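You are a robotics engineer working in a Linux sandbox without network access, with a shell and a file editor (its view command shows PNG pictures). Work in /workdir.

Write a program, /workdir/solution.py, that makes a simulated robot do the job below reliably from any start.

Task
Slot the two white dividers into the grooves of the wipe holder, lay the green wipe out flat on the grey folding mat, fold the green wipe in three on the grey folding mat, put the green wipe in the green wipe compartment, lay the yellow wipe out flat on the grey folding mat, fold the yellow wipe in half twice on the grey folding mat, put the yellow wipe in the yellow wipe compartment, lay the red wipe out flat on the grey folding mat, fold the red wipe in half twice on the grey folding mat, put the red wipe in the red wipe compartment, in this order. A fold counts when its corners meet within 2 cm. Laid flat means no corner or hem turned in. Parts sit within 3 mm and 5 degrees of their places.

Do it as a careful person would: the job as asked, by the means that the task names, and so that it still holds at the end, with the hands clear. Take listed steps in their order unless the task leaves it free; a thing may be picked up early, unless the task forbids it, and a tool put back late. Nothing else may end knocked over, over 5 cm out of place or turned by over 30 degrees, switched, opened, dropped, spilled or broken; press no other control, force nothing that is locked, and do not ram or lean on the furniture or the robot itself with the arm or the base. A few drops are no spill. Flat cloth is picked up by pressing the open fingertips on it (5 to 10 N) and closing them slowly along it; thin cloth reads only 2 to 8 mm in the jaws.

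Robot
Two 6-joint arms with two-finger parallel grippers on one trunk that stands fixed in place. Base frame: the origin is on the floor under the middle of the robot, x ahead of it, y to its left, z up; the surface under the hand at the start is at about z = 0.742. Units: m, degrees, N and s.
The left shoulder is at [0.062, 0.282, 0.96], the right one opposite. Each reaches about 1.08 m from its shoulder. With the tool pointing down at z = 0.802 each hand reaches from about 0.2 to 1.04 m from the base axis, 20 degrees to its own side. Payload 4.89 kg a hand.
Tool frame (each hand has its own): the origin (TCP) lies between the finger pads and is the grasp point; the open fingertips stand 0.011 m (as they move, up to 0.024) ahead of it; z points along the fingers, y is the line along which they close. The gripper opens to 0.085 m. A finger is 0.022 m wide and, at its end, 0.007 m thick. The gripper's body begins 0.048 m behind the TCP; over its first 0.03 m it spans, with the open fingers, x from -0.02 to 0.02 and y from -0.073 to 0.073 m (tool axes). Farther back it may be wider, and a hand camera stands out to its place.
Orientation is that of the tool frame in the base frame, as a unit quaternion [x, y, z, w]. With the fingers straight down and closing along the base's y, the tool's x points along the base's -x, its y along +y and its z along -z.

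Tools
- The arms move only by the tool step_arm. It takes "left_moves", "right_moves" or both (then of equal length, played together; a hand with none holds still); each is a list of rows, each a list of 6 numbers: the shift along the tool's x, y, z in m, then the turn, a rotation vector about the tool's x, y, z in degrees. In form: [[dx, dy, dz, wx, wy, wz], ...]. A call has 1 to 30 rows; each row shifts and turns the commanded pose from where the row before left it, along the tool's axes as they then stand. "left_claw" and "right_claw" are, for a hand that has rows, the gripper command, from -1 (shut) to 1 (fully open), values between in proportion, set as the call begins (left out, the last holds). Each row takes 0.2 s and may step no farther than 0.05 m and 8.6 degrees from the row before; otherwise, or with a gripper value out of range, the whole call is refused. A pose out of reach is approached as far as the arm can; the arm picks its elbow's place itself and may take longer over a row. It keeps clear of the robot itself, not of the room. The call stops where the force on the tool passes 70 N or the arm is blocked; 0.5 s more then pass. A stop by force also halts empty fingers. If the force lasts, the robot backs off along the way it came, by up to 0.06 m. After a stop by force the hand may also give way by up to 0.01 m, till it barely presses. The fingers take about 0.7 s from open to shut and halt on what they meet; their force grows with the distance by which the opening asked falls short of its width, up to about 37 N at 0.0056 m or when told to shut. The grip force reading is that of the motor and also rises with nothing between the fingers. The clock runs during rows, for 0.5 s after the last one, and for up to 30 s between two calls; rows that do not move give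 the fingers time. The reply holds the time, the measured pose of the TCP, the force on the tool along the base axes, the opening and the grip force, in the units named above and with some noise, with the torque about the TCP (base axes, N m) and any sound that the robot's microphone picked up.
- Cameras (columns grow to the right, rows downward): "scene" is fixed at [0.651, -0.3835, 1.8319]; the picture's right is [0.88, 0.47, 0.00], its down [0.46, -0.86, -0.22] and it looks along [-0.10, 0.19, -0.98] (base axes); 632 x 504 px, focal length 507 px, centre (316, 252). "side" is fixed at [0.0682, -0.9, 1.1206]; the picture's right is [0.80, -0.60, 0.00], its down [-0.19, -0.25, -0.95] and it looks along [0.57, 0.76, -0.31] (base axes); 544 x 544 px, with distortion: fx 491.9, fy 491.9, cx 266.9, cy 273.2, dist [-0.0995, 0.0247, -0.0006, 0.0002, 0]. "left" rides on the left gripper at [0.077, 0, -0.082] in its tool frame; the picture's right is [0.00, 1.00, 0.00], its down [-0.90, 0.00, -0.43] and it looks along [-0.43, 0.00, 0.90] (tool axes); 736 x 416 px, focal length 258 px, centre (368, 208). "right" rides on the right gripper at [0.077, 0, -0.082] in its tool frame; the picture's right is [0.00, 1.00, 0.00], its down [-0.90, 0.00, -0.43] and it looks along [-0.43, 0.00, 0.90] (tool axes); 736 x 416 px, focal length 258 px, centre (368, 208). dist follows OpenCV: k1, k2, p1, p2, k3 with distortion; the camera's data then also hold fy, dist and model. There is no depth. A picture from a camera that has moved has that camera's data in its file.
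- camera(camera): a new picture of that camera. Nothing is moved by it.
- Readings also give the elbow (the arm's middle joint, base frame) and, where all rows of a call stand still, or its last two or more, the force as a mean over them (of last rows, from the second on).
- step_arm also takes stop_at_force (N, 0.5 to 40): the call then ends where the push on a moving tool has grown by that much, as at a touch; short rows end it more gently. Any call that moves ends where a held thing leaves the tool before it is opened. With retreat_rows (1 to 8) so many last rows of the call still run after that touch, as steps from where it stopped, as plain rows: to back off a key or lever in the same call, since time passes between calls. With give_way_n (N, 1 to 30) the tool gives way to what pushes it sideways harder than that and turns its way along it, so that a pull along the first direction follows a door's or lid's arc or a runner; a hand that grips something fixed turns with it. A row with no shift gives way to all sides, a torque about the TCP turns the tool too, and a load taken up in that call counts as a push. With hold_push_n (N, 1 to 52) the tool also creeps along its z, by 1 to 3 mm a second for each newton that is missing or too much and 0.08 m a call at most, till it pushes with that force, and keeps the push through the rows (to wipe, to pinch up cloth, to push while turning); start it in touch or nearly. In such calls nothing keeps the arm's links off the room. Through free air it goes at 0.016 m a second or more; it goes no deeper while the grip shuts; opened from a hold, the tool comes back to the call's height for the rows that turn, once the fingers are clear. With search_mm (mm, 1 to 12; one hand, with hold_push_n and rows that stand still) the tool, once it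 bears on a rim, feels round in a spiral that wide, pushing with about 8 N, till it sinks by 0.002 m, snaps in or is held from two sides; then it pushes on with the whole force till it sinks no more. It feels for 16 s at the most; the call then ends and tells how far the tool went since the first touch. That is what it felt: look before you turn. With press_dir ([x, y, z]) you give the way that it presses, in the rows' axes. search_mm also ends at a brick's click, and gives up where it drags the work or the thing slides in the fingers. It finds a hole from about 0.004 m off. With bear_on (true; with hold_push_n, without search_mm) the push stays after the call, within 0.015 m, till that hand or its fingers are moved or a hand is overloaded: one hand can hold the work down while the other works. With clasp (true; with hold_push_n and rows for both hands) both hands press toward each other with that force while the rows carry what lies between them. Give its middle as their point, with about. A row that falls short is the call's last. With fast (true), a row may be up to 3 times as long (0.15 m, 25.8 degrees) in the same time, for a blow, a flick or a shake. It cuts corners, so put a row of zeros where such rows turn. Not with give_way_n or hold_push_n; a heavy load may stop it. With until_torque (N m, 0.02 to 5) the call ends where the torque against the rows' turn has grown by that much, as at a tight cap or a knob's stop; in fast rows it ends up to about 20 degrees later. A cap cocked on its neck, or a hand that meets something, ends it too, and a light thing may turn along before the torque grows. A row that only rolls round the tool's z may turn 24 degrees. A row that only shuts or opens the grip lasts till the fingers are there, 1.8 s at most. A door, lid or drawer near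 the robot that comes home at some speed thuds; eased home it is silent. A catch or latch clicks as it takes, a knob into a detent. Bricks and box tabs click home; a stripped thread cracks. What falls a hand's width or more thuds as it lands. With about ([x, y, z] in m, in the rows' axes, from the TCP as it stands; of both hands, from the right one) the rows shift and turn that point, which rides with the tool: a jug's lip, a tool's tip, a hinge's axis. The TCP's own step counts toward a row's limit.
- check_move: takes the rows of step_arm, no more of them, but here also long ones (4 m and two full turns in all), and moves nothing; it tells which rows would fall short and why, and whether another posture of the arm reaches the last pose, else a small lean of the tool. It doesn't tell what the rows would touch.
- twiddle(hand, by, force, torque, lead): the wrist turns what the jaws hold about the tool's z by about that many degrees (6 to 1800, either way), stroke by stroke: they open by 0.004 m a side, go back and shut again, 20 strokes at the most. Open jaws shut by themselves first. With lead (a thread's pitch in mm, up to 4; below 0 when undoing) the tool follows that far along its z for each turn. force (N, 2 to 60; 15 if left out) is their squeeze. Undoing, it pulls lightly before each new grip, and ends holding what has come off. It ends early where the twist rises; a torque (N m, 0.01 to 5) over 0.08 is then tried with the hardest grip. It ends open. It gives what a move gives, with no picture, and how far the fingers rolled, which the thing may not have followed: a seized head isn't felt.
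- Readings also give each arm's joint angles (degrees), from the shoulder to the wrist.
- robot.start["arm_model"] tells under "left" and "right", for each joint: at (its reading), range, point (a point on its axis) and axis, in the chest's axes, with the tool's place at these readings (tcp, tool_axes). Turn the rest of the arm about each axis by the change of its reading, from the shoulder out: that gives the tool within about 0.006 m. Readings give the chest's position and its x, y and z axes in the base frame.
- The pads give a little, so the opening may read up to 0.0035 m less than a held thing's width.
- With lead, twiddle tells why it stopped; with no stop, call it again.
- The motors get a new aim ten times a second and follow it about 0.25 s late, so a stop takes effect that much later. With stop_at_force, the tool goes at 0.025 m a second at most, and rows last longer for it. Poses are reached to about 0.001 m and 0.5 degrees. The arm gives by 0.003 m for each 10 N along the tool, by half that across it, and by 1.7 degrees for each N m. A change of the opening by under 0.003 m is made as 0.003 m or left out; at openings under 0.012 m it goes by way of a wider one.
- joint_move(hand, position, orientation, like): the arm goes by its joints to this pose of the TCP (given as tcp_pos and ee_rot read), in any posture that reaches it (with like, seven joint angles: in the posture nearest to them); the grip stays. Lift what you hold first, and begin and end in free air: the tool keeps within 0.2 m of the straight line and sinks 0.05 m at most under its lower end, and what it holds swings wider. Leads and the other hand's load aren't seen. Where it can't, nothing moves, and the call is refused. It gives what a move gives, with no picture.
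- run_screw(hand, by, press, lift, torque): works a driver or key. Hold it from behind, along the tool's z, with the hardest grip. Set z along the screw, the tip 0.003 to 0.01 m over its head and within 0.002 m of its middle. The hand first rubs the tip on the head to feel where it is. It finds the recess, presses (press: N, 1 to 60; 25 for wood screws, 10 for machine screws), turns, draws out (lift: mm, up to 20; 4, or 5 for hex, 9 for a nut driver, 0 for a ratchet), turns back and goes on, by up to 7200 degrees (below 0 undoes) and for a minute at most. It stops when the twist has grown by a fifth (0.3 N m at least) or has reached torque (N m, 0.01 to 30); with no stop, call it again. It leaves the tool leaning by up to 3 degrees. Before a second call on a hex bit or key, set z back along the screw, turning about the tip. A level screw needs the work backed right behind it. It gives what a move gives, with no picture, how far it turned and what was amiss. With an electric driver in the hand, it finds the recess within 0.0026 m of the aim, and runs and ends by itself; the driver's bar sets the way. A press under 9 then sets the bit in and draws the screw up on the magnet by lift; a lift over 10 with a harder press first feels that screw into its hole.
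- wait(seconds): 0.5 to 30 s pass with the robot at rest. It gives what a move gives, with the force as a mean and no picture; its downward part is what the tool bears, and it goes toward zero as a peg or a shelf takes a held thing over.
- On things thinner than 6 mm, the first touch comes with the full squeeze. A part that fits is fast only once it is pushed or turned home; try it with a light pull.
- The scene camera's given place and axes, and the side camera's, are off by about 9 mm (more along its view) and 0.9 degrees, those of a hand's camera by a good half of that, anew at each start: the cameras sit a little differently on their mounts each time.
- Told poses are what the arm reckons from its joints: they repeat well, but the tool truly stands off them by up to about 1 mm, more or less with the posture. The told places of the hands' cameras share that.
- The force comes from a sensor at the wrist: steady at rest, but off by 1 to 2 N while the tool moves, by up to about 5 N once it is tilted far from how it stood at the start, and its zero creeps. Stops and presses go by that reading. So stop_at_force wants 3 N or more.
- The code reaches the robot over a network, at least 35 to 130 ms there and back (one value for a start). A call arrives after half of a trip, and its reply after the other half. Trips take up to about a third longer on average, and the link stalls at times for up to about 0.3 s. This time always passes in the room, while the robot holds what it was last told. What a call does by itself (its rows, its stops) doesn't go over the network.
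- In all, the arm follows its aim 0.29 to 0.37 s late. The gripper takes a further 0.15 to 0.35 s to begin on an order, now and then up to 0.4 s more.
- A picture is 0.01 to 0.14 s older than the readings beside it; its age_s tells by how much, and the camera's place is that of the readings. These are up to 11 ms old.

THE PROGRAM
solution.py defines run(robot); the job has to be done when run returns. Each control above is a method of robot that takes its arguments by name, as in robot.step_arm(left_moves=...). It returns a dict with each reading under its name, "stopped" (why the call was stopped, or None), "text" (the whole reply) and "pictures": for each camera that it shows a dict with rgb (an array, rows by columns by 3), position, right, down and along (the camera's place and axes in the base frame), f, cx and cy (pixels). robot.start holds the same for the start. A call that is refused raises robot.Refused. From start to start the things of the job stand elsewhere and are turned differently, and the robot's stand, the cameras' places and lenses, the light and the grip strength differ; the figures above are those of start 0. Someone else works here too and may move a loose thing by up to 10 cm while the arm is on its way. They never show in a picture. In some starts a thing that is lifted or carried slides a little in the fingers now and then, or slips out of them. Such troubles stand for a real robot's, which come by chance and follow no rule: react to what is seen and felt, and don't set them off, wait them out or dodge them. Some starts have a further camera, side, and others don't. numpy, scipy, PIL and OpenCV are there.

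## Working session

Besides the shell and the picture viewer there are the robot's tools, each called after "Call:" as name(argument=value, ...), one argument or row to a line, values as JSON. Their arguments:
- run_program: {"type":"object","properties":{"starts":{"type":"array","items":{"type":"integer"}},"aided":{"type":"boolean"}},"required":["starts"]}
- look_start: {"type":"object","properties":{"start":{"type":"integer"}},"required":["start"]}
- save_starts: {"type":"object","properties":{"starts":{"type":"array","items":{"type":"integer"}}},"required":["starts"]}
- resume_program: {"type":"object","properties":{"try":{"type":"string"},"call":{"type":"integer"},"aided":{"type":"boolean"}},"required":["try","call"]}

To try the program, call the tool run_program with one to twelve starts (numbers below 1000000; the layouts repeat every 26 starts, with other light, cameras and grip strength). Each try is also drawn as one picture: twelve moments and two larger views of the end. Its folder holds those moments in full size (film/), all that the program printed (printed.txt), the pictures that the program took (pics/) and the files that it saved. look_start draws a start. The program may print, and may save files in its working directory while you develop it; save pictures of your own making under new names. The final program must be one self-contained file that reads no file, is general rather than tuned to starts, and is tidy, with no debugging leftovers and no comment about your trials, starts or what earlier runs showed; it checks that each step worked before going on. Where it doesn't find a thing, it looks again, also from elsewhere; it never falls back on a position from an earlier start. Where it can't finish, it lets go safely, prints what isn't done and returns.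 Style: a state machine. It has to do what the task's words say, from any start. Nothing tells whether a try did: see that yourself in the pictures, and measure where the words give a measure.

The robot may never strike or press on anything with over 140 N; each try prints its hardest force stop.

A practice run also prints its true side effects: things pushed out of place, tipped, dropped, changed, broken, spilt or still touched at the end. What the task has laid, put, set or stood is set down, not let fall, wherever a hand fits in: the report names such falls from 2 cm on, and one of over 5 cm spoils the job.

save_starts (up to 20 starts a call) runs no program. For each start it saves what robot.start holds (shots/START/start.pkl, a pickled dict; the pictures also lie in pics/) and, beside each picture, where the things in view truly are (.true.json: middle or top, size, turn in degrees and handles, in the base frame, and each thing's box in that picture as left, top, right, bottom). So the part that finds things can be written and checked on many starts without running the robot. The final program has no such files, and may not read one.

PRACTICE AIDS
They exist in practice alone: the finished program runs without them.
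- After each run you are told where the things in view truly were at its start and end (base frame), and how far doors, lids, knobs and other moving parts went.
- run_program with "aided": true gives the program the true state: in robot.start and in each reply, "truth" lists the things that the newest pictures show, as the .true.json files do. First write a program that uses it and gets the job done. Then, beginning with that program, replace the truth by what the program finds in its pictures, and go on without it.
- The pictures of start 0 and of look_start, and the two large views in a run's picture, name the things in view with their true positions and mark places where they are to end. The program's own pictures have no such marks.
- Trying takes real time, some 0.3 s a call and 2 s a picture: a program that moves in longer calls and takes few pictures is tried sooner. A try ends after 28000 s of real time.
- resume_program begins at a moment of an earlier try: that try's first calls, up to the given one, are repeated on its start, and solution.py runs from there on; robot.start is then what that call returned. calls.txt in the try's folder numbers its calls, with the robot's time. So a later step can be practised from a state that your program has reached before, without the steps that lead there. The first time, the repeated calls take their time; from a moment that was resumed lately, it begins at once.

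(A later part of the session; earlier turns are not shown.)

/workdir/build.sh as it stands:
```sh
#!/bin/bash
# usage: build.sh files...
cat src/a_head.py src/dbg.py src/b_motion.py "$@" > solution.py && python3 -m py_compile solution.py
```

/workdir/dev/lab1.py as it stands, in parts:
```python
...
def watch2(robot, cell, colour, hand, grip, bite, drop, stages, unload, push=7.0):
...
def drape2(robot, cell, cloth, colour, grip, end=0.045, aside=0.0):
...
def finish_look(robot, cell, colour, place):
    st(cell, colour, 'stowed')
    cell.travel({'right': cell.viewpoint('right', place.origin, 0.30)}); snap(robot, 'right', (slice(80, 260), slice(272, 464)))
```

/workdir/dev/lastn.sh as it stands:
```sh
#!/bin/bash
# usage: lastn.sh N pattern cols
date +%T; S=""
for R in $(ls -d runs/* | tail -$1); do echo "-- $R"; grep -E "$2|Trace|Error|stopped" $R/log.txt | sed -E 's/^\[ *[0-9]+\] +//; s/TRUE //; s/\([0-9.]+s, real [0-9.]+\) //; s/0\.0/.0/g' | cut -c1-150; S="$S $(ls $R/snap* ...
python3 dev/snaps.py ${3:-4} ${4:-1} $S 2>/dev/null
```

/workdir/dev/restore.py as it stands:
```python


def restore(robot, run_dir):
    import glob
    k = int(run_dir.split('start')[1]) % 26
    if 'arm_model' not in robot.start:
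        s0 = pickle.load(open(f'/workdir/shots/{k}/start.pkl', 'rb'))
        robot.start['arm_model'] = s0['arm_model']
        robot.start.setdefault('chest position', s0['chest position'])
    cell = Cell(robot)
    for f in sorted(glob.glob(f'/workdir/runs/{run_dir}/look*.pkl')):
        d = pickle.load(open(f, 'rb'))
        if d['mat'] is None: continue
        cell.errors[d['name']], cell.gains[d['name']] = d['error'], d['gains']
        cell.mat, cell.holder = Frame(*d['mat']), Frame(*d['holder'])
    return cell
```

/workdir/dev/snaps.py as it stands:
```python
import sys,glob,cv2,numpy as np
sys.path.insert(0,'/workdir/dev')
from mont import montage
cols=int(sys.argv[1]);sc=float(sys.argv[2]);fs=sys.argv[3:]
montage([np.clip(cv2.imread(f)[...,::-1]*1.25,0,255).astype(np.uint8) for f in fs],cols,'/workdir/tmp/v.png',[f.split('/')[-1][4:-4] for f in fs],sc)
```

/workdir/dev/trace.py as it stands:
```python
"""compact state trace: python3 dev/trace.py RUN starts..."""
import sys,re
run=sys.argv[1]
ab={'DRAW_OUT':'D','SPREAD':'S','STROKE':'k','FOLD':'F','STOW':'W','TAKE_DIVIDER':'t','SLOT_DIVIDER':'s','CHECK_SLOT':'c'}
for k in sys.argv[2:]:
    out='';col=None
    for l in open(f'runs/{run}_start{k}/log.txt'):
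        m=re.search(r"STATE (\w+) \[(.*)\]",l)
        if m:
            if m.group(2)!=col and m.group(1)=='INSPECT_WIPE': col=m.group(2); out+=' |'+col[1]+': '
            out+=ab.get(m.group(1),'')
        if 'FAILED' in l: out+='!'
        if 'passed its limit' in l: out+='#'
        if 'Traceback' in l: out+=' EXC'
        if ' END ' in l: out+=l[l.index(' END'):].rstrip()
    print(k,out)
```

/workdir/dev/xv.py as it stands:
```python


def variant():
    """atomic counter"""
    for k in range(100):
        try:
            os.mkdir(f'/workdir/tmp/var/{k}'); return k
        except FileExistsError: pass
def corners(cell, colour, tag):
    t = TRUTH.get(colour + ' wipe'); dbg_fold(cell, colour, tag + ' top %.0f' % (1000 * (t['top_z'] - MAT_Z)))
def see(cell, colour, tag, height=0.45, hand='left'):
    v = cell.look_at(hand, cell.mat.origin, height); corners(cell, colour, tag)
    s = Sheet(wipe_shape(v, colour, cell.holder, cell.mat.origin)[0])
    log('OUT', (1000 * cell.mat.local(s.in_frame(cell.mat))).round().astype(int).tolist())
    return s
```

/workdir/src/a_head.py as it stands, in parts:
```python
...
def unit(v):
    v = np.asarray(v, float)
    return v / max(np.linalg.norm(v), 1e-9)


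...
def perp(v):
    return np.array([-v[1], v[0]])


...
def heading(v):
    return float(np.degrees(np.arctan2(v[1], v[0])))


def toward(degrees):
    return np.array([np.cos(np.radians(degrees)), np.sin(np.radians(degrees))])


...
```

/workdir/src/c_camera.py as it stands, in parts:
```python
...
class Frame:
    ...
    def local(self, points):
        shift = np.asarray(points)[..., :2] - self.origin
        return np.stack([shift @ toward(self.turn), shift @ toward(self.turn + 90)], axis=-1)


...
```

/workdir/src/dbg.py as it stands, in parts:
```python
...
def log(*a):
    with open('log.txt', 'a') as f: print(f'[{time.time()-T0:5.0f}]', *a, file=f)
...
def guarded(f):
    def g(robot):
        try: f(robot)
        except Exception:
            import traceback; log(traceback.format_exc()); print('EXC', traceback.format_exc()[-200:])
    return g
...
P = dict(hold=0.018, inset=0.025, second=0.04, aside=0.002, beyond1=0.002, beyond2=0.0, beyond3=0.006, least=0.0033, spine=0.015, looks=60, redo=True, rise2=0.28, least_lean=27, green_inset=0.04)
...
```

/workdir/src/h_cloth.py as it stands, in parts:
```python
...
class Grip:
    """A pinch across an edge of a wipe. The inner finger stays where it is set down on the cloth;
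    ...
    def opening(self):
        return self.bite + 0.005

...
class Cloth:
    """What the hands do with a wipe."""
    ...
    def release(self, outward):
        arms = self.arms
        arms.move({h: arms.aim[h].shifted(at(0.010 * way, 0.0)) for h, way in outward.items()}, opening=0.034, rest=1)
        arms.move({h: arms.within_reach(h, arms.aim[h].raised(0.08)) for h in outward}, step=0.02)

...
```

Call:
resume_program(
  try="040_start22",
  call=100,
  aided=true,
)

```text
start 22: the program ran to its end; ended at 183 s after 16 calls; force stops 0; side effects: wp red is still touched; picture: runs/059_start22/film.png
truly, at the start (base frame, m): white divider middle [0.701, -0.365, 0.78], turned -90.0 degrees; white divider middle [0.745, -0.365, 0.78], turned -90.0 degrees; green wipe middle [0.773, 0.044, 0.754], its own corners [[0.785, 0.085, 0.741], [0.719, 0.136, 0.751], [0.746, -0.054, 0.741], [0.843, -0.058, 0.743]], 34% lying open; grey folding mat top [0.488, -0.005, 0.741], turned -90.0 degrees; green wipe compartment top [0.594, -0.373, 0.744], turned -90.0 degrees; yellow wipe middle [0.43, 0.308, 0.756], its own corners [[0.41, 0.272, 0.741], [0.478, 0.209, 0.756], [0.455, 0.411, 0.741], [0.35, 0.363, 0.742]], 28% lying open; yellow wipe compartment top [0.432, -0.287, 0.744], turned -90.0 degrees; red wipe middle [0.723, 0.383, 0.755], its own corners [[0.694, 0.367, 0.741], [0.645, 0.306, 0.748], [0.828, 0.4, 0.741], [0.799, 0.49, 0.742]], 35% lying open; red wipe compartment top [0.432, -0.459, 0.744], turned -90.0 degrees
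truly, at the end (base frame, m): white divider middle [0.701, -0.365, 0.78], turned -90.0 degrees; white divider middle [0.745, -0.365, 0.78], turned -90.0 degrees; green wipe middle [0.773, 0.044, 0.754], its own corners [[0.785, 0.085, 0.741], [0.719, 0.136, 0.751], [0.746, -0.054, 0.741], [0.843, -0.058, 0.743]], 34% lying open; grey folding mat top [0.488, -0.005, 0.741], turned -90.0 degrees; green wipe compartment top [0.594, -0.373, 0.744], turned -90.0 degrees; yellow wipe middle [0.43, 0.308, 0.756], its own corners [[0.41, 0.272, 0.741], [0.478, 0.209, 0.756], [0.455, 0.411, 0.741], [0.35, 0.363, 0.742]], 28% lying open; yellow wipe compartment top [0.432, -0.287, 0.744], turned -90.0 degrees; red wipe middle [0.551, 0.011, 0.879], its own corners [[0.611, 0.027, 0.815], [0.612, 0.036, 0.836], [0.599, 0.001, 0.79], [0.608, 0.006, 0.813]], 10% lying open; red wipe compartment top [0.432, -0.459, 0.744], turned -90.0 degrees
```

Call:
resume_program(
  try="040_start22",
  call=100,
  aided=true,
)

```text
start 22: the program ran to its end; ended at 182 s after 14 calls; force stops 0; side effects: wp red is still touched; picture: runs/060_start22/film.png
truly, at the start (base frame, m): white divider middle [0.701, -0.365, 0.78], turned -90.0 degrees; white divider middle [0.745, -0.365, 0.78], turned -90.0 degrees; green wipe middle [0.773, 0.044, 0.754], its own corners [[0.785, 0.085, 0.741], [0.719, 0.136, 0.751], [0.746, -0.054, 0.741], [0.843, -0.058, 0.743]], 34% lying open; grey folding mat top [0.488, -0.005, 0.741], turned -90.0 degrees; green wipe compartment top [0.594, -0.373, 0.744], turned -90.0 degrees; yellow wipe middle [0.43, 0.308, 0.756], its own corners [[0.41, 0.272, 0.741], [0.478, 0.209, 0.756], [0.455, 0.411, 0.741], [0.35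, 0.363, 0.742]], 28% lying open; yellow wipe compartment top [0.432, -0.287, 0.744], turned -90.0 degrees; red wipe middle [0.723, 0.383, 0.755], its own corners [[0.694, 0.367, 0.741], [0.645, 0.306, 0.748], [0.828, 0.4, 0.741], [0.799, 0.49, 0.742]], 35% lying open; red wipe compartment top [0.432, -0.459, 0.744], turned -90.0 degrees
truly, at the end (base frame, m): white divider middle [0.701, -0.365, 0.78], turned -90.0 degrees; white divider middle [0.745, -0.365, 0.78], turned -90.0 degrees; green wipe middle [0.773, 0.044, 0.754], its own corners [[0.785, 0.085, 0.741], [0.719, 0.136, 0.751], [0.746, -0.054, 0.741], [0.843, -0.058, 0.743]], 34% lying open; grey folding mat top [0.488, -0.005, 0.741], turned -90.0 degrees; green wipe compartment top [0.594, -0.373, 0.744], turned -90.0 degrees; yellow wipe middle [0.43, 0.308, 0.756], its own corners [[0.41, 0.272, 0.741], [0.478, 0.209, 0.756], [0.455, 0.411, 0.741], [0.35, 0.363, 0.742]], 28% lying open; yellow wipe compartment top [0.432, -0.287, 0.744], turned -90.0 degrees; red wipe middle [0.551, -0.015, 0.857], its own corners [[0.606, 0.0, 0.786], [0.607, 0.015, 0.808], [0.61, -0.017, 0.786], [0.612, -0.006, 0.787]], 10% lying open; red wipe compartment top [0.432, -0.459, 0.744], turned -90.0 degrees
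```

Call:
resume_program(
  try="040_start22",
  call=100,
  aided=true,
)

```text
start 22: the program ran to its end; ended at 190 s after 16 calls; force stops 0; side effects: wp red is still touched; picture: runs/061_start22/film.png
truly, at the start (base frame, m): white divider middle [0.701, -0.365, 0.78], turned -90.0 degrees; white divider middle [0.745, -0.365, 0.78], turned -90.0 degrees; green wipe middle [0.773, 0.044, 0.754], its own corners [[0.785, 0.085, 0.741], [0.719, 0.136, 0.751], [0.746, -0.054, 0.741], [0.843, -0.058, 0.743]], 34% lying open; grey folding mat top [0.488, -0.005, 0.741], turned -90.0 degrees; green wipe compartment top [0.594, -0.373, 0.744], turned -90.0 degrees; yellow wipe middle [0.43, 0.308, 0.756], its own corners [[0.41, 0.272, 0.741], [0.478, 0.209, 0.756], [0.455, 0.411, 0.741], [0.35, 0.363, 0.742]], 28% lying open; yellow wipe compartment top [0.432, -0.287, 0.744], turned -90.0 degrees; red wipe middle [0.723, 0.383, 0.755], its own corners [[0.694, 0.367, 0.741], [0.645, 0.306, 0.748], [0.828, 0.4, 0.741], [0.799, 0.49, 0.742]], 35% lying open; red wipe compartment top [0.432, -0.459, 0.744], turned -90.0 degrees
truly, at the end (base frame, m): white divider middle [0.701, -0.365, 0.78], turned -90.0 degrees; white divider middle [0.745, -0.365, 0.78], turned -90.0 degrees; green wipe middle [0.773, 0.044, 0.754], its own corners [[0.785, 0.085, 0.741], [0.719, 0.136, 0.751], [0.746, -0.054, 0.741], [0.843, -0.058, 0.743]], 34% lying open; grey folding mat top [0.488, -0.005, 0.741], turned -90.0 degrees; green wipe compartment top [0.594, -0.373, 0.744], turned -90.0 degrees; yellow wipe middle [0.43, 0.308, 0.756], its own corners [[0.41, 0.272, 0.741], [0.478, 0.209, 0.756], [0.455, 0.411, 0.741], [0.35,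 0.363, 0.742]], 28% lying open; yellow wipe compartment top [0.432, -0.287, 0.744], turned -90.0 degrees; red wipe middle [0.557, 0.004, 0.88], its own corners [[0.624, 0.021, 0.82], [0.621, 0.03, 0.841], [0.602, -0.021, 0.81], [0.621, 0.004, 0.816]], 10% lying open; red wipe compartment top [0.432, -0.459, 0.744], turned -90.0 degrees
```

Call:
resume_program(
  try="040_start22",
  call=100,
  aided=true,
)

```text
start 22: the program ran to its end; ended at 189 s after 18 calls; force stops 0; side effects: wp red is still touched; picture: runs/062_start22/film.png
truly, at the start (base frame, m): white divider middle [0.701, -0.365, 0.78], turned -90.0 degrees; white divider middle [0.745, -0.365, 0.78], turned -90.0 degrees; green wipe middle [0.773, 0.044, 0.754], its own corners [[0.785, 0.085, 0.741], [0.719, 0.136, 0.751], [0.746, -0.054, 0.741], [0.843, -0.058, 0.743]], 34% lying open; grey folding mat top [0.488, -0.005, 0.741], turned -90.0 degrees; green wipe compartment top [0.594, -0.373, 0.744], turned -90.0 degrees; yellow wipe middle [0.43, 0.308, 0.756], its own corners [[0.41, 0.272, 0.741], [0.478, 0.209, 0.756], [0.455, 0.411, 0.741], [0.35, 0.363, 0.742]], 28% lying open; yellow wipe compartment top [0.432, -0.287, 0.744], turned -90.0 degrees; red wipe middle [0.723, 0.383, 0.755], its own corners [[0.694, 0.367, 0.741], [0.645, 0.306, 0.748], [0.828, 0.4, 0.741], [0.799, 0.49, 0.742]], 35% lying open; red wipe compartment top [0.432, -0.459, 0.744], turned -90.0 degrees
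truly, at the end (base frame, m): white divider middle [0.701, -0.365, 0.78], turned -90.0 degrees; white divider middle [0.745, -0.365, 0.78], turned -90.0 degrees; green wipe middle [0.773, 0.044, 0.754], its own corners [[0.785, 0.085, 0.741], [0.719, 0.136, 0.751], [0.746, -0.054, 0.741], [0.843, -0.058, 0.743]], 34% lying open; grey folding mat top [0.488, -0.005, 0.741], turned -90.0 degrees; green wipe compartment top [0.594, -0.373, 0.744], turned -90.0 degrees; yellow wipe middle [0.43, 0.308, 0.756], its own corners [[0.41, 0.272, 0.741], [0.478, 0.209, 0.756], [0.455, 0.411, 0.741], [0.35, 0.363, 0.742]], 28% lying open; yellow wipe compartment top [0.432, -0.287, 0.744], turned -90.0 degrees; red wipe middle [0.557, -0.012, 0.863], its own corners [[0.62, -0.013, 0.805], [0.623, 0.011, 0.827], [0.61, -0.039, 0.788], [0.619, -0.027, 0.794]], 9% lying open; red wipe compartment top [0.432, -0.459, 0.744], turned -90.0 degrees
```

```bash
cd /workdir; dev/lastn.sh 4 'PINCH [^s]|HANG' 6 1.3
```

```text
19:55:14
-- runs/059_start22
PINCH .0044
PINCH chew []
HANG .0040 55,20,-99 56,29,-78 44,-6,-124 53,-1,-101
-- runs/060_start22
PINCH .0032
PINCH chew []
HANG .0032 50,22,-128 51,36,-105 53,2,-128 55,14,-127
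-- runs/061_start22
PINCH .0084
PINCH chew [(.0048, np.float64(1.2))]
HANG .0048 67,17,-93 64,26,-73 49,-24,-102 65,-0,-97
-- runs/062_start22
PINCH .0084
PINCH chew [(.0084, np.float64(3.9)), (.0032, np.float64(0.4))]
HANG .0032 63,0,-109 66,23,-87 54,-25,-126 63,-14,-120
```

```bash
cd /workdir; cat > dev/e26.py <<'EOF'
def run(robot):
    cell = restore(robot, '025_start22'); arms = cell.arms; cloth = Cloth(cell); colour = P['colour'] = 'red'
    v = variant()
    nr, fr, fl, nl = pickle.load(open('/workdir/tmp/s040.pkl', 'rb'))
    if v == 0: log('PINCH out', (1000 * cell.mat.local(np.array([nr, fr, fl, nl]))).round().tolist())
    along = unit(fr - nr)
    bite, shift = [(0.060, -0.048), (0.042, -0.048), (0.051, -0.048)][v]
    grip = Grip((nr + fr) / 2 + shift * along, perp(along), heading(along), 4)
    watch2(robot, cell, colour, 'right', grip, bite, 0.0012, np.linspace(bite + 0.005, 0.017, 6)[1:], 0.004, 9)
    out = []
    for k in range(3):
        if arms.opening('right') < 0.0055: break
        arms.grip(['right'], arms.opening('right') + 0.006); arms.grip(['right'], 0.0)
        out.append(arms.opening('right'))
    log('PINCH chew', out)
    place = drape2(robot, cell, cloth, colour, grip, 0.082 - bite, shift)
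    cloth.release({'right': toward(place.turn)})
    finish_look(robot, cell, colour, place)
run = guarded(run)
EOF
rm -rf tmp/var; mkdir -p tmp/var; ./build.sh src/[c-j]_*.py dev/restore.py dev/xv.py dev/lab0.py dev/lab1.py dev/e26.py
```

```text
(no output)
```

Call:
resume_program(
  try="040_start22",
  call=100,
  aided=true,
)

```text
start 22: the program ran to its end; ended at 202 s after 24 calls; force stops 0; side effects: none; picture: runs/063_start22/film.png
truly, at the start (base frame, m): white divider middle [0.701, -0.365, 0.78], turned -90.0 degrees; white divider middle [0.745, -0.365, 0.78], turned -90.0 degrees; green wipe middle [0.773, 0.044, 0.754], its own corners [[0.785, 0.085, 0.741], [0.719, 0.136, 0.751], [0.746, -0.054, 0.741], [0.843, -0.058, 0.743]], 34% lying open; grey folding mat top [0.488, -0.005, 0.741], turned -90.0 degrees; green wipe compartment top [0.594, -0.373, 0.744], turned -90.0 degrees; yellow wipe middle [0.43, 0.308, 0.756], its own corners [[0.41, 0.272, 0.741], [0.478, 0.209, 0.756], [0.455, 0.411, 0.741], [0.35, 0.363, 0.742]], 28% lying open; yellow wipe compartment top [0.432, -0.287, 0.744], turned -90.0 degrees; red wipe middle [0.723, 0.383, 0.755], its own corners [[0.694, 0.367, 0.741], [0.645, 0.306, 0.748], [0.828, 0.4, 0.741], [0.799, 0.49, 0.742]], 35% lying open; red wipe compartment top [0.432, -0.459, 0.744], turned -90.0 degrees
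truly, at the end (base frame, m): white divider middle [0.701, -0.365, 0.78], turned -90.0 degrees; white divider middle [0.745, -0.365, 0.78], turned -90.0 degrees; green wipe middle [0.773, 0.044, 0.754], its own corners [[0.785, 0.085, 0.741], [0.719, 0.136, 0.751], [0.746, -0.054, 0.741], [0.843, -0.058, 0.743]], 34% lying open; grey folding mat top [0.488, -0.005, 0.741], turned -90.0 degrees; green wipe compartment top [0.594, -0.373, 0.744], turned -90.0 degrees; yellow wipe middle [0.43, 0.308, 0.756], its own corners [[0.41, 0.272, 0.741], [0.478, 0.209, 0.756], [0.455, 0.411, 0.741], [0.35, 0.363, 0.742]], 28% lying open; yellow wipe compartment top [0.432, -0.287, 0.744], turned -90.0 degrees; red wipe middle [0.422, -0.471, 0.751], its own corners [[0.349, -0.426, 0.766], [0.36, -0.419, 0.765], [0.352, -0.408, 0.745], [0.352, -0.41, 0.753]], 24% lying open; red wipe compartment top [0.432, -0.459, 0.744], turned -90.0 degrees
```

Call:
resume_program(
  try="040_start22",
  call=100,
  aided=true,
)

```text
start 22: the program ran to its end; ended at 215 s after 24 calls; force stops 0; side effects: none; picture: runs/064_start22/film.png
truly, at the start (base frame, m): white divider middle [0.701, -0.365, 0.78], turned -90.0 degrees; white divider middle [0.745, -0.365, 0.78], turned -90.0 degrees; green wipe middle [0.773, 0.044, 0.754], its own corners [[0.785, 0.085, 0.741], [0.719, 0.136, 0.751], [0.746, -0.054, 0.741], [0.843, -0.058, 0.743]], 34% lying open; grey folding mat top [0.488, -0.005, 0.741], turned -90.0 degrees; green wipe compartment top [0.594, -0.373, 0.744], turned -90.0 degrees; yellow wipe middle [0.43, 0.308, 0.756], its own corners [[0.41, 0.272, 0.741], [0.478, 0.209, 0.756], [0.455, 0.411, 0.741], [0.35, 0.363, 0.742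]], 28% lying open; yellow wipe compartment top [0.432, -0.287, 0.744], turned -90.0 degrees; red wipe middle [0.723, 0.383, 0.755], its own corners [[0.694, 0.367, 0.741], [0.645, 0.306, 0.748], [0.828, 0.4, 0.741], [0.799, 0.49, 0.742]], 35% lying open; red wipe compartment top [0.432, -0.459, 0.744], turned -90.0 degrees
truly, at the end (base frame, m): white divider middle [0.701, -0.365, 0.78], turned -90.0 degrees; white divider middle [0.745, -0.365, 0.78], turned -90.0 degrees; green wipe middle [0.773, 0.044, 0.754], its own corners [[0.785, 0.085, 0.741], [0.719, 0.136, 0.751], [0.746, -0.054, 0.741], [0.843, -0.058, 0.743]], 34% lying open; grey folding mat top [0.488, -0.005, 0.741], turned -90.0 degrees; green wipe compartment top [0.594, -0.373, 0.744], turned -90.0 degrees; yellow wipe middle [0.43, 0.308, 0.756], its own corners [[0.41, 0.272, 0.741], [0.478, 0.209, 0.756], [0.455, 0.411, 0.741], [0.35, 0.363, 0.742]], 28% lying open; yellow wipe compartment top [0.432, -0.287, 0.744], turned -90.0 degrees; red wipe middle [0.432, -0.474, 0.752], its own corners [[0.349, -0.45, 0.759], [0.355, -0.445, 0.763], [0.357, -0.423, 0.749], [0.352, -0.443, 0.749]], 24% lying open; red wipe compartment top [0.432, -0.459, 0.744], turned -90.0 degrees
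```

Call:
resume_program(
  try="040_start22",
  call=100,
  aided=true,
)

```text
start 22: the program ran to its end; ended at 201 s after 20 calls; force stops 0; side effects: none; picture: runs/065_start22/film.png
truly, at the start (base frame, m): white divider middle [0.701, -0.365, 0.78], turned -90.0 degrees; white divider middle [0.745, -0.365, 0.78], turned -90.0 degrees; green wipe middle [0.773, 0.044, 0.754], its own corners [[0.785, 0.085, 0.741], [0.719, 0.136, 0.751], [0.746, -0.054, 0.741], [0.843, -0.058, 0.743]], 34% lying open; grey folding mat top [0.488, -0.005, 0.741], turned -90.0 degrees; green wipe compartment top [0.594, -0.373, 0.744], turned -90.0 degrees; yellow wipe middle [0.43, 0.308, 0.756], its own corners [[0.41, 0.272, 0.741], [0.478, 0.209, 0.756], [0.455, 0.411, 0.741], [0.35, 0.363, 0.742]], 28% lying open; yellow wipe compartment top [0.432, -0.287, 0.744], turned -90.0 degrees; red wipe middle [0.723, 0.383, 0.755], its own corners [[0.694, 0.367, 0.741], [0.645, 0.306, 0.748], [0.828, 0.4, 0.741], [0.799, 0.49, 0.742]], 35% lying open; red wipe compartment top [0.432, -0.459, 0.744], turned -90.0 degrees
truly, at the end (base frame, m): white divider middle [0.701, -0.365, 0.78], turned -90.0 degrees; white divider middle [0.745, -0.365, 0.78], turned -90.0 degrees; green wipe middle [0.773, 0.044, 0.754], its own corners [[0.785, 0.085, 0.741], [0.719, 0.136, 0.751], [0.746, -0.054, 0.741], [0.843, -0.058, 0.743]], 34% lying open; grey folding mat top [0.488, -0.005, 0.741], turned -90.0 degrees; green wipe compartment top [0.594, -0.373, 0.744], turned -90.0 degrees; yellow wipe middle [0.43, 0.308, 0.756], its own corners [[0.41, 0.272, 0.741], [0.478, 0.209, 0.756], [0.455, 0.411, 0.741], [0.35, 0.363, 0.742]], 28%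 lying open; yellow wipe compartment top [0.432, -0.287, 0.744], turned -90.0 degrees; red wipe middle [0.427, -0.477, 0.754], its own corners [[0.349, -0.431, 0.757], [0.356, -0.428, 0.765], [0.349, -0.461, 0.769], [0.354, -0.431, 0.752]], 23% lying open; red wipe compartment top [0.432, -0.459, 0.744], turned -90.0 degrees
```

```bash
cd /workdir; dev/lastn.sh 3 'PINCH [^s]|HANG h|TRUE sto' 3 1.3
```

```text
20:03:30
-- runs/063_start22
PINCH out [[-7.0, 2.0], [144.0, 23.0], [134.0, 163.0], [-4.0, 167.0]]
PINCH .0088
PINCH chew [.0088, .0092, .0092]
HANG high .0084 -52,49,-121 -62,58,-95 -22,58,-129 -36,63,-119
stowed r 0.24 -139,-421,25 -128,-414,24 -136,-403,4 -136,-405,12 max2d 18 3d 28
-- runs/064_start22
PINCH .0061
PINCH chew [.0063, .0063, .0063]
HANG high .0061 -51,34,-126 -64,33,-115 -6,59,-137 -40,46,-126
stowed r 0.24 -139,-445,18 -133,-440,22 -131,-418,8 -136,-438,8 max2d 28 3d 30
-- runs/065_start22
PINCH .0071
PINCH chew [.004]
HANG high .0040 -27,43,-130 -68,38,-112 25,37,-149 -13,41,-129
stowed r 0.23 -139,-426,16 -132,-423,24 -139,-456,28 -134,-426,11 max2d 34 3d 35
```

```bash
cd /workdir; for k in 10 15; do grep -B7 -A4 -iE "passed 70|force .*70|overload|stopped" runs/054_start$k/log.txt | grep -v "^--" | sed -E 's/^\[ *[0-9]+\] +//; s/\([0-9.]+s, real [0-9.]+\) //' | cut -c1-230 | head -40; echo; done 2>/dev/null | head -60; python3 dev/trace.py 054 10 11 13 15 16 17 | cut -c1-170 | head -90
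```

```text
t=46.8 l [0.6193, 0.2323, 0.7648] e2 F[-0.8, -0.2, 6.7] o0.0391 r [0.5151, 0.0355, 0.7652] e3 F[-1.2, -1.7, 7.8] o0.0397 {'hold_push_n': 7.0}  
t=48.3 l [0.6219, 0.2275, 0.7667] e3 F[0.2, -2.0, 8.8] o0.0244 r [0.5103, 0.038, 0.7661] e2 F[2.4, -1.6, 6.9] o0.0241 {'hold_push_n': 7.0}  
t=49.8 l [0.6241, 0.2229, 0.7676] e3 F[-5.5, 2.5, 14.0] o0.0119 r [0.5037, 0.0404, 0.7667] e2 F[-0.1, -2.1, 8.9] o0.0099 {'hold_push_n': 7.0}  
t=51.2 l [0.6268, 0.2203, 0.768] e5 F[-2.8, 3.7, 8.4] o0.0043 r [0.5009, 0.0416, 0.7668] e3 F[2.9, -2.3, 6.9] o0.0029 {'hold_push_n': 7.0}  
t=52.1 l [0.6268, 0.2203, 0.768] e3 F[-2.8, 3.7, 8.4] o0.0043 r [0.5009, 0.0416, 0.7668] e3 F[2.8, -2.0, 6.9] o0.0029   
PINCH [('l', 1, 0, 0.0043), ('r', 1, 0, 0.0029)]
t=55.8 l [0.2724, 0.1678, 1.0617] e3 F[0.2, 0.0, -0.5] o0.0041 r [0.2728, -0.0525, 1.0629] e2 F[-0.1, -1.3, -0.9] o0.0029   
t=57.9 l [0.2715, 0.1949, 1.0627] e104 F[0.2, -0.4, 0.0] o0.0041 r [0.2722, -0.0563, 1.0633] e17 F[-0.5, 0.3, 0.1] o0.0029 {'stop_at_force': 3} stopped in row 4 (right hand): the force on the tool changed by as much as was asked; 
width 0.243
t=62.2 l [0.5924, 0.1786, 0.7714] e1 F[-2.2, -0.6, 1.9] o0.0043 r [0.591, -0.0642, 0.7704] e1 F[-0.7, -0.4, -0.1] o0.0029   
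t=63.9 l [0.5929, 0.1784, 0.7709] e1 F[-0.2, 0.3, -0.2] o0.0499 r [0.5909, -0.0643, 0.7703] e1 F[-0.4, -0.9, 0.0] o0.0499   
t=66.5 l [0.6581, 0.1788, 0.817] e1 F[0.1, 0.1, -0.3] o0.0499 r [0.6558, -0.064, 0.8171] e1 F[-1.0, -0.2, -0.6] o0.0499   
t=74.6 l [0.6011, 0.1768, 0.7656] e3 F[-0.9, 0.0, 6.6] o0.0397 r [0.4398, 0.007, 0.7655] e3 F[-2.3, -0.8, 9.9] o0.0397 {'hold_push_n': 7.0}  
t=76.2 l [0.6071, 0.1752, 0.7671] e2 F[0.4, 0.0, 7.5] o0.0261 r [0.4446, 0.0012, 0.7667] e3 F[1.2, -2.2, 7.1] o0.0249 {'hold_push_n': 7.0}  
t=77.8 l [0.6126, 0.1741, 0.7678] e3 F[-1.8, 1.5, 9.3] o0.0119 r [0.4462, -0.0016, 0.7678] e4 F[-0.3, 0.7, 9.7] o0.0128 {'hold_push_n': 7.0}  
t=79.3 l [0.6169, 0.1736, 0.7678] e3 F[-3.6, 1.5, 10.2] o0.0084 r [0.4485, -0.0063, 0.7675] e3 F[-0.6, 3.0, 8.3] o0.0035 {'hold_push_n': 7.0}  
t=80.2 l [0.6169, 0.1737, 0.7678] e3 F[-3.7, 1.4, 10.0] o0.0084 r [0.4485, -0.0063, 0.7675] e3 F[-0.5, 3.4, 8.2] o0.0035   
PINCH [('l', 1, 2, 0.0084), ('r', 1, 2, 0.0035)]
t=83.7 l [0.2727, 0.178, 1.0623] e4 F[0.3, -0.4, -0.4] o0.0084 r [0.2729, -0.0662, 1.0623] e3 F[-0.1, -0.1, -0.8] o0.0032   
t=87.9 l [0.272, 0.2565, 1.0636] e41 F[0.1, -2.0, -0.3] o0.0075 r [0.2727, -0.0696, 1.0639] e3 F[-0.2, 2.3, -0.3] o0.0032 {'stop_at_force': 3} stopped in row 9 (right hand): the force on the tool changed by as much as was asked; t
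width 0.32
t=92.2 l [0.5922, 0.248, 0.7722] e1 F[-0.5, -1.4, -0.3] o0.0075 r [0.5916, -0.0718, 0.7717] e1 F[-0.5, 0.7, 1.2] o0.0032   
t=93.8 l [0.592, 0.2478, 0.7722] e0 F[0.1, 0.2, 0.2] o0.0496 r [0.5913, -0.072, 0.7714] e1 F[-0.1, -0.2, 0.0] o0.0496   
t=96.5 l [0.6578, 0.2483, 0.8156] e1 F[0.0, -0.2, -0.1] o0.0496 r [0.6564, -0.0716, 0.8174] e1 F[0.0, -0.6, -0.3] o0.0496   
t=105.0 l [0.597, 0.2089, 0.7647] e4 F[-0.9, 0.2, 6.5] o0.0391 r [0.4653, 0.029, 0.7652] e3 F[-1.1, -1.2, 9.9] o0.0391 {'hold_push_n': 7.0}  
t=106.5 l [0.6027, 0.2063, 0.7657] e1 F[-2.2, 0.9, 8.6] o0.0241 r [0.4707, 0.0267, 0.7664] e2 F[-2.1, -1.5, 7.5] o0.0244 {'hold_push_n': 7.0}  
t=108.0 l [0.6086, 0.2022, 0.7659] e3 F[-2.8, 2.2, 8.9] o0.0119 r [0.4784, 0.0228, 0.767] e3 F[1.7, -1.8, 6.6] o0.0104 {'hold_push_n': 7.0}  
t=109.5 l [0.6108, 0.2003, 0.7662] e3 F[-1.6, 1.5, 7.1] o0.0032 r [0.4799, 0.0223, 0.7671] e3 F[2.0, -2.1, 7.1] o0.0032 {'hold_push_n': 7.0}  
t=110.3 l [0.6107, 0.2003, 0.7663] e2 F[-0.1, 0.6, 2.7] o0.0032 r [0.48, 0.0223, 0.7671] e3 F[1.9, -2.2, 7.2] o0.0032   
PINCH [('l', 1, 2, 0.0032), ('r', 1, 2, 0.0032)]
t=113.8 l [0.2734, 0.1705, 1.0647] e3 F[0.0, 0.1, 0.1] o0.0032 r [0.2732, -0.0536, 1.0629] e3 F[-0.6, -0.2, -0.3] o0.0029   
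t=115.7 l [0.2735, 0.1902, 1.0643] e109 F[-0.1, -1.6, -0.3] o0.0032 r [0.2732, -0.0559, 1.063] e18 F[0.2, 0.9, -0.5] o0.0029 {'stop_at_force': 3} stopped in row 3 (left hand): the force on the tool changed by as much as was asked;
width 0.238
t=120.0 l [0.5913, 0.1774, 0.7706] e1 F[-0.7, 0.3, 1.3] o0.0032 r [0.5923, -0.0624, 0.7715] e2 F[-0.5, 0.1, -0.3] o0.0029   
t=121.6 l [0.5911, 0.1775, 0.7707] e1 F[-0.1, -0.1, -0.3] o0.0505 r [0.5922, -0.0624, 0.7717] e0 F[-0.5, -0.1, -0.3] o0.0496   
t=124.3 l [0.6567, 0.1783, 0.816] e2 F[0.0, 0.2, -0.6] o0.0505 r [0.6566, -0.0636, 0.8166] e1 F[-0.6, -0.7, -0.1] o0.0496   
t=130.3 l [0.4452, 0.2045, 0.8092] e1 F[-0.2, 0.2, 0.3] o0.0389 r [0.3863, -0.0287, 0.8104] e1 F[0.9, -0.6, -0.6] o0.0389 {'fast': True}  
look 18 left
moved? 188 0
t=131.4 l [0.446, 0.2054, 0.7676] e0 F[-0.1, 0.2, 0.3] o0.0389 r [0.3869, -0.0281, 0.7677] e1 F[-0.1, -0.4, -0.6] o0.0389   

STATE SPREAD ['red'] 44
t=46.4 l [0.5158, 0.0142, 0.8132] e2 F[0.5, -0.2, 0.1] o0.0396 r [0.5117, -0.1676, 0.8123] e1 F[0.8, -0.3, 0.3] o0.0391 {'fast': True}  
look 12 left
moved? 518 0
t=47.6 l [0.5168, 0.0137, 0.7701] e0 F[0.2, 0.2, 0.7] o0.0396 r [0.5114, -0.1669, 0.7695] e0 F[-0.2, 0.2, -0.1] o0.0391   
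t=49.1 l [0.5174, 0.0129, 0.7671] e3 F[-0.9, 5.0, 9.6] o0.0401 r [0.5117, -0.1667, 0.7668] e3 F[-1.5, -3.0, 10.5] o0.0396 {'hold_push_n': 7.0}  
t=50.7 l [0.5236, 0.0129, 0.7684] e2 F[1.3, 1.0, 6.3] o0.0259 r [0.5159, -0.1665, 0.7678] e3 F[-8.1, -0.9, 9.5] o0.0269 {'hold_push_n': 7.0}  
t=51.9 l [0.5281, 0.0128, 0.7698] e4 F[-1.0, 0.2, 2.0] o0.0132 r [0.526, -0.1697, 0.7683] e4 F[-1.5, -0.6, 3.2] o0.0125 {'hold_push_n': 7.0} stopped in row 1 (right hand): the force on the tool passed its limit at 70 N (the readin
t=53.5 l [0.5331, 0.0129, 0.7697] e1 F[-3.9, -1.2, 5.5] o0.0041 r [0.5271, -0.1669, 0.769] e2 F[-0.6, 1.0, 1.5] o0.0029 {'hold_push_n': 7.0}  ['stops so far: 1, the hardest at 70 N']
t=54.5 l [0.5331, 0.0129, 0.7697] e1 F[-4.0, -1.3, 5.2] o0.0041 r [0.5273, -0.1669, 0.7687] e0 F[-0.6, 2.3, 0.3] o0.0024   ['stops so far: 1, the hardest at 70 N']
PINCH [('l', 1, 14, 0.0041), ('r', 1, 14, 0.0024)]
t=57.6 l [0.3737, -0.0015, 1.063] e1 F[0.5, -0.1, -0.5] o0.0031 r [0.3757, -0.1829, 1.0627] e3 F[0.5, 0.7, -0.3] o0.0024   ['stops so far: 1, the hardest at 70 N']
t=58.9 l [0.3739, 0.0028, 1.063] e151 F[0.0, -1.0, -0.4] o0.0031 r [0.3758, -0.1839, 1.0629] e44 F[0.1, 1.4, -0.6] o0.0024 {'stop_at_force': 3} stopped in row 2 (left hand): the force on the tool changed by as much as was asked; t
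width 0.169
t=63.2 l [0.6929, 0.0002, 0.7701] e2 F[-2.4, -0.8, 2.0] o0.0031 r [0.6914, -0.1811, 0.7707] e3 F[-3.3, 1.1, 3.6] o0.0024   ['stops so far: 1, the hardest at 70 N']
t=65.4 l [0.6934, -0.0005, 0.7689] e1 F[-0.2, 0.0, 0.4] o0.0499 r [0.692, -0.1808, 0.7705] e1 F[-0.3, -0.1, 0.1] o0.0509   ['stops so far: 1, the hardest at 70 N']
t=68.1 l [0.7584, -0.0001, 0.8162] e1 F[-0.4, 0.3, -0.3] o0.0499 r [0.7565, -0.1814, 0.8145] e1 F[0.0, 0.3, -0.5] o0.0504   ['stops so far: 1, the hardest at 70 N']
t=76.7 l [0.4879, 0.0324, 0.7651] e3 F[-1.0, 1.4, 9.7] o0.0396 r [0.522, -0.2069, 0.7649] e3 F[-1.0, -0.3, 9.9] o0.0391 {'hold_push_n': 7.0}  ['stops so far: 1, the hardest at 70 N']
t=78.3 l [0.4933, 0.0327, 0.7661] e2 F[-3.2, 1.0, 9.8] o0.0259 r [0.5268, -0.2063, 0.766] e2 F[-2.6, -0.6, 8.9] o0.0264 {'hold_push_n': 7.0}  ['stops so far: 1, the hardest at 70 N']
10  |g: DSSSS#FFW END [] 240
11  |g: DSSFFW END [] 196
13  |g: DSFFW END [] 163
15  |r: DS#SFFW END [] 187
16  |y: DSSFFSSFFW END [] 301
17  |r: DDSSkSFFW END [] 258
```

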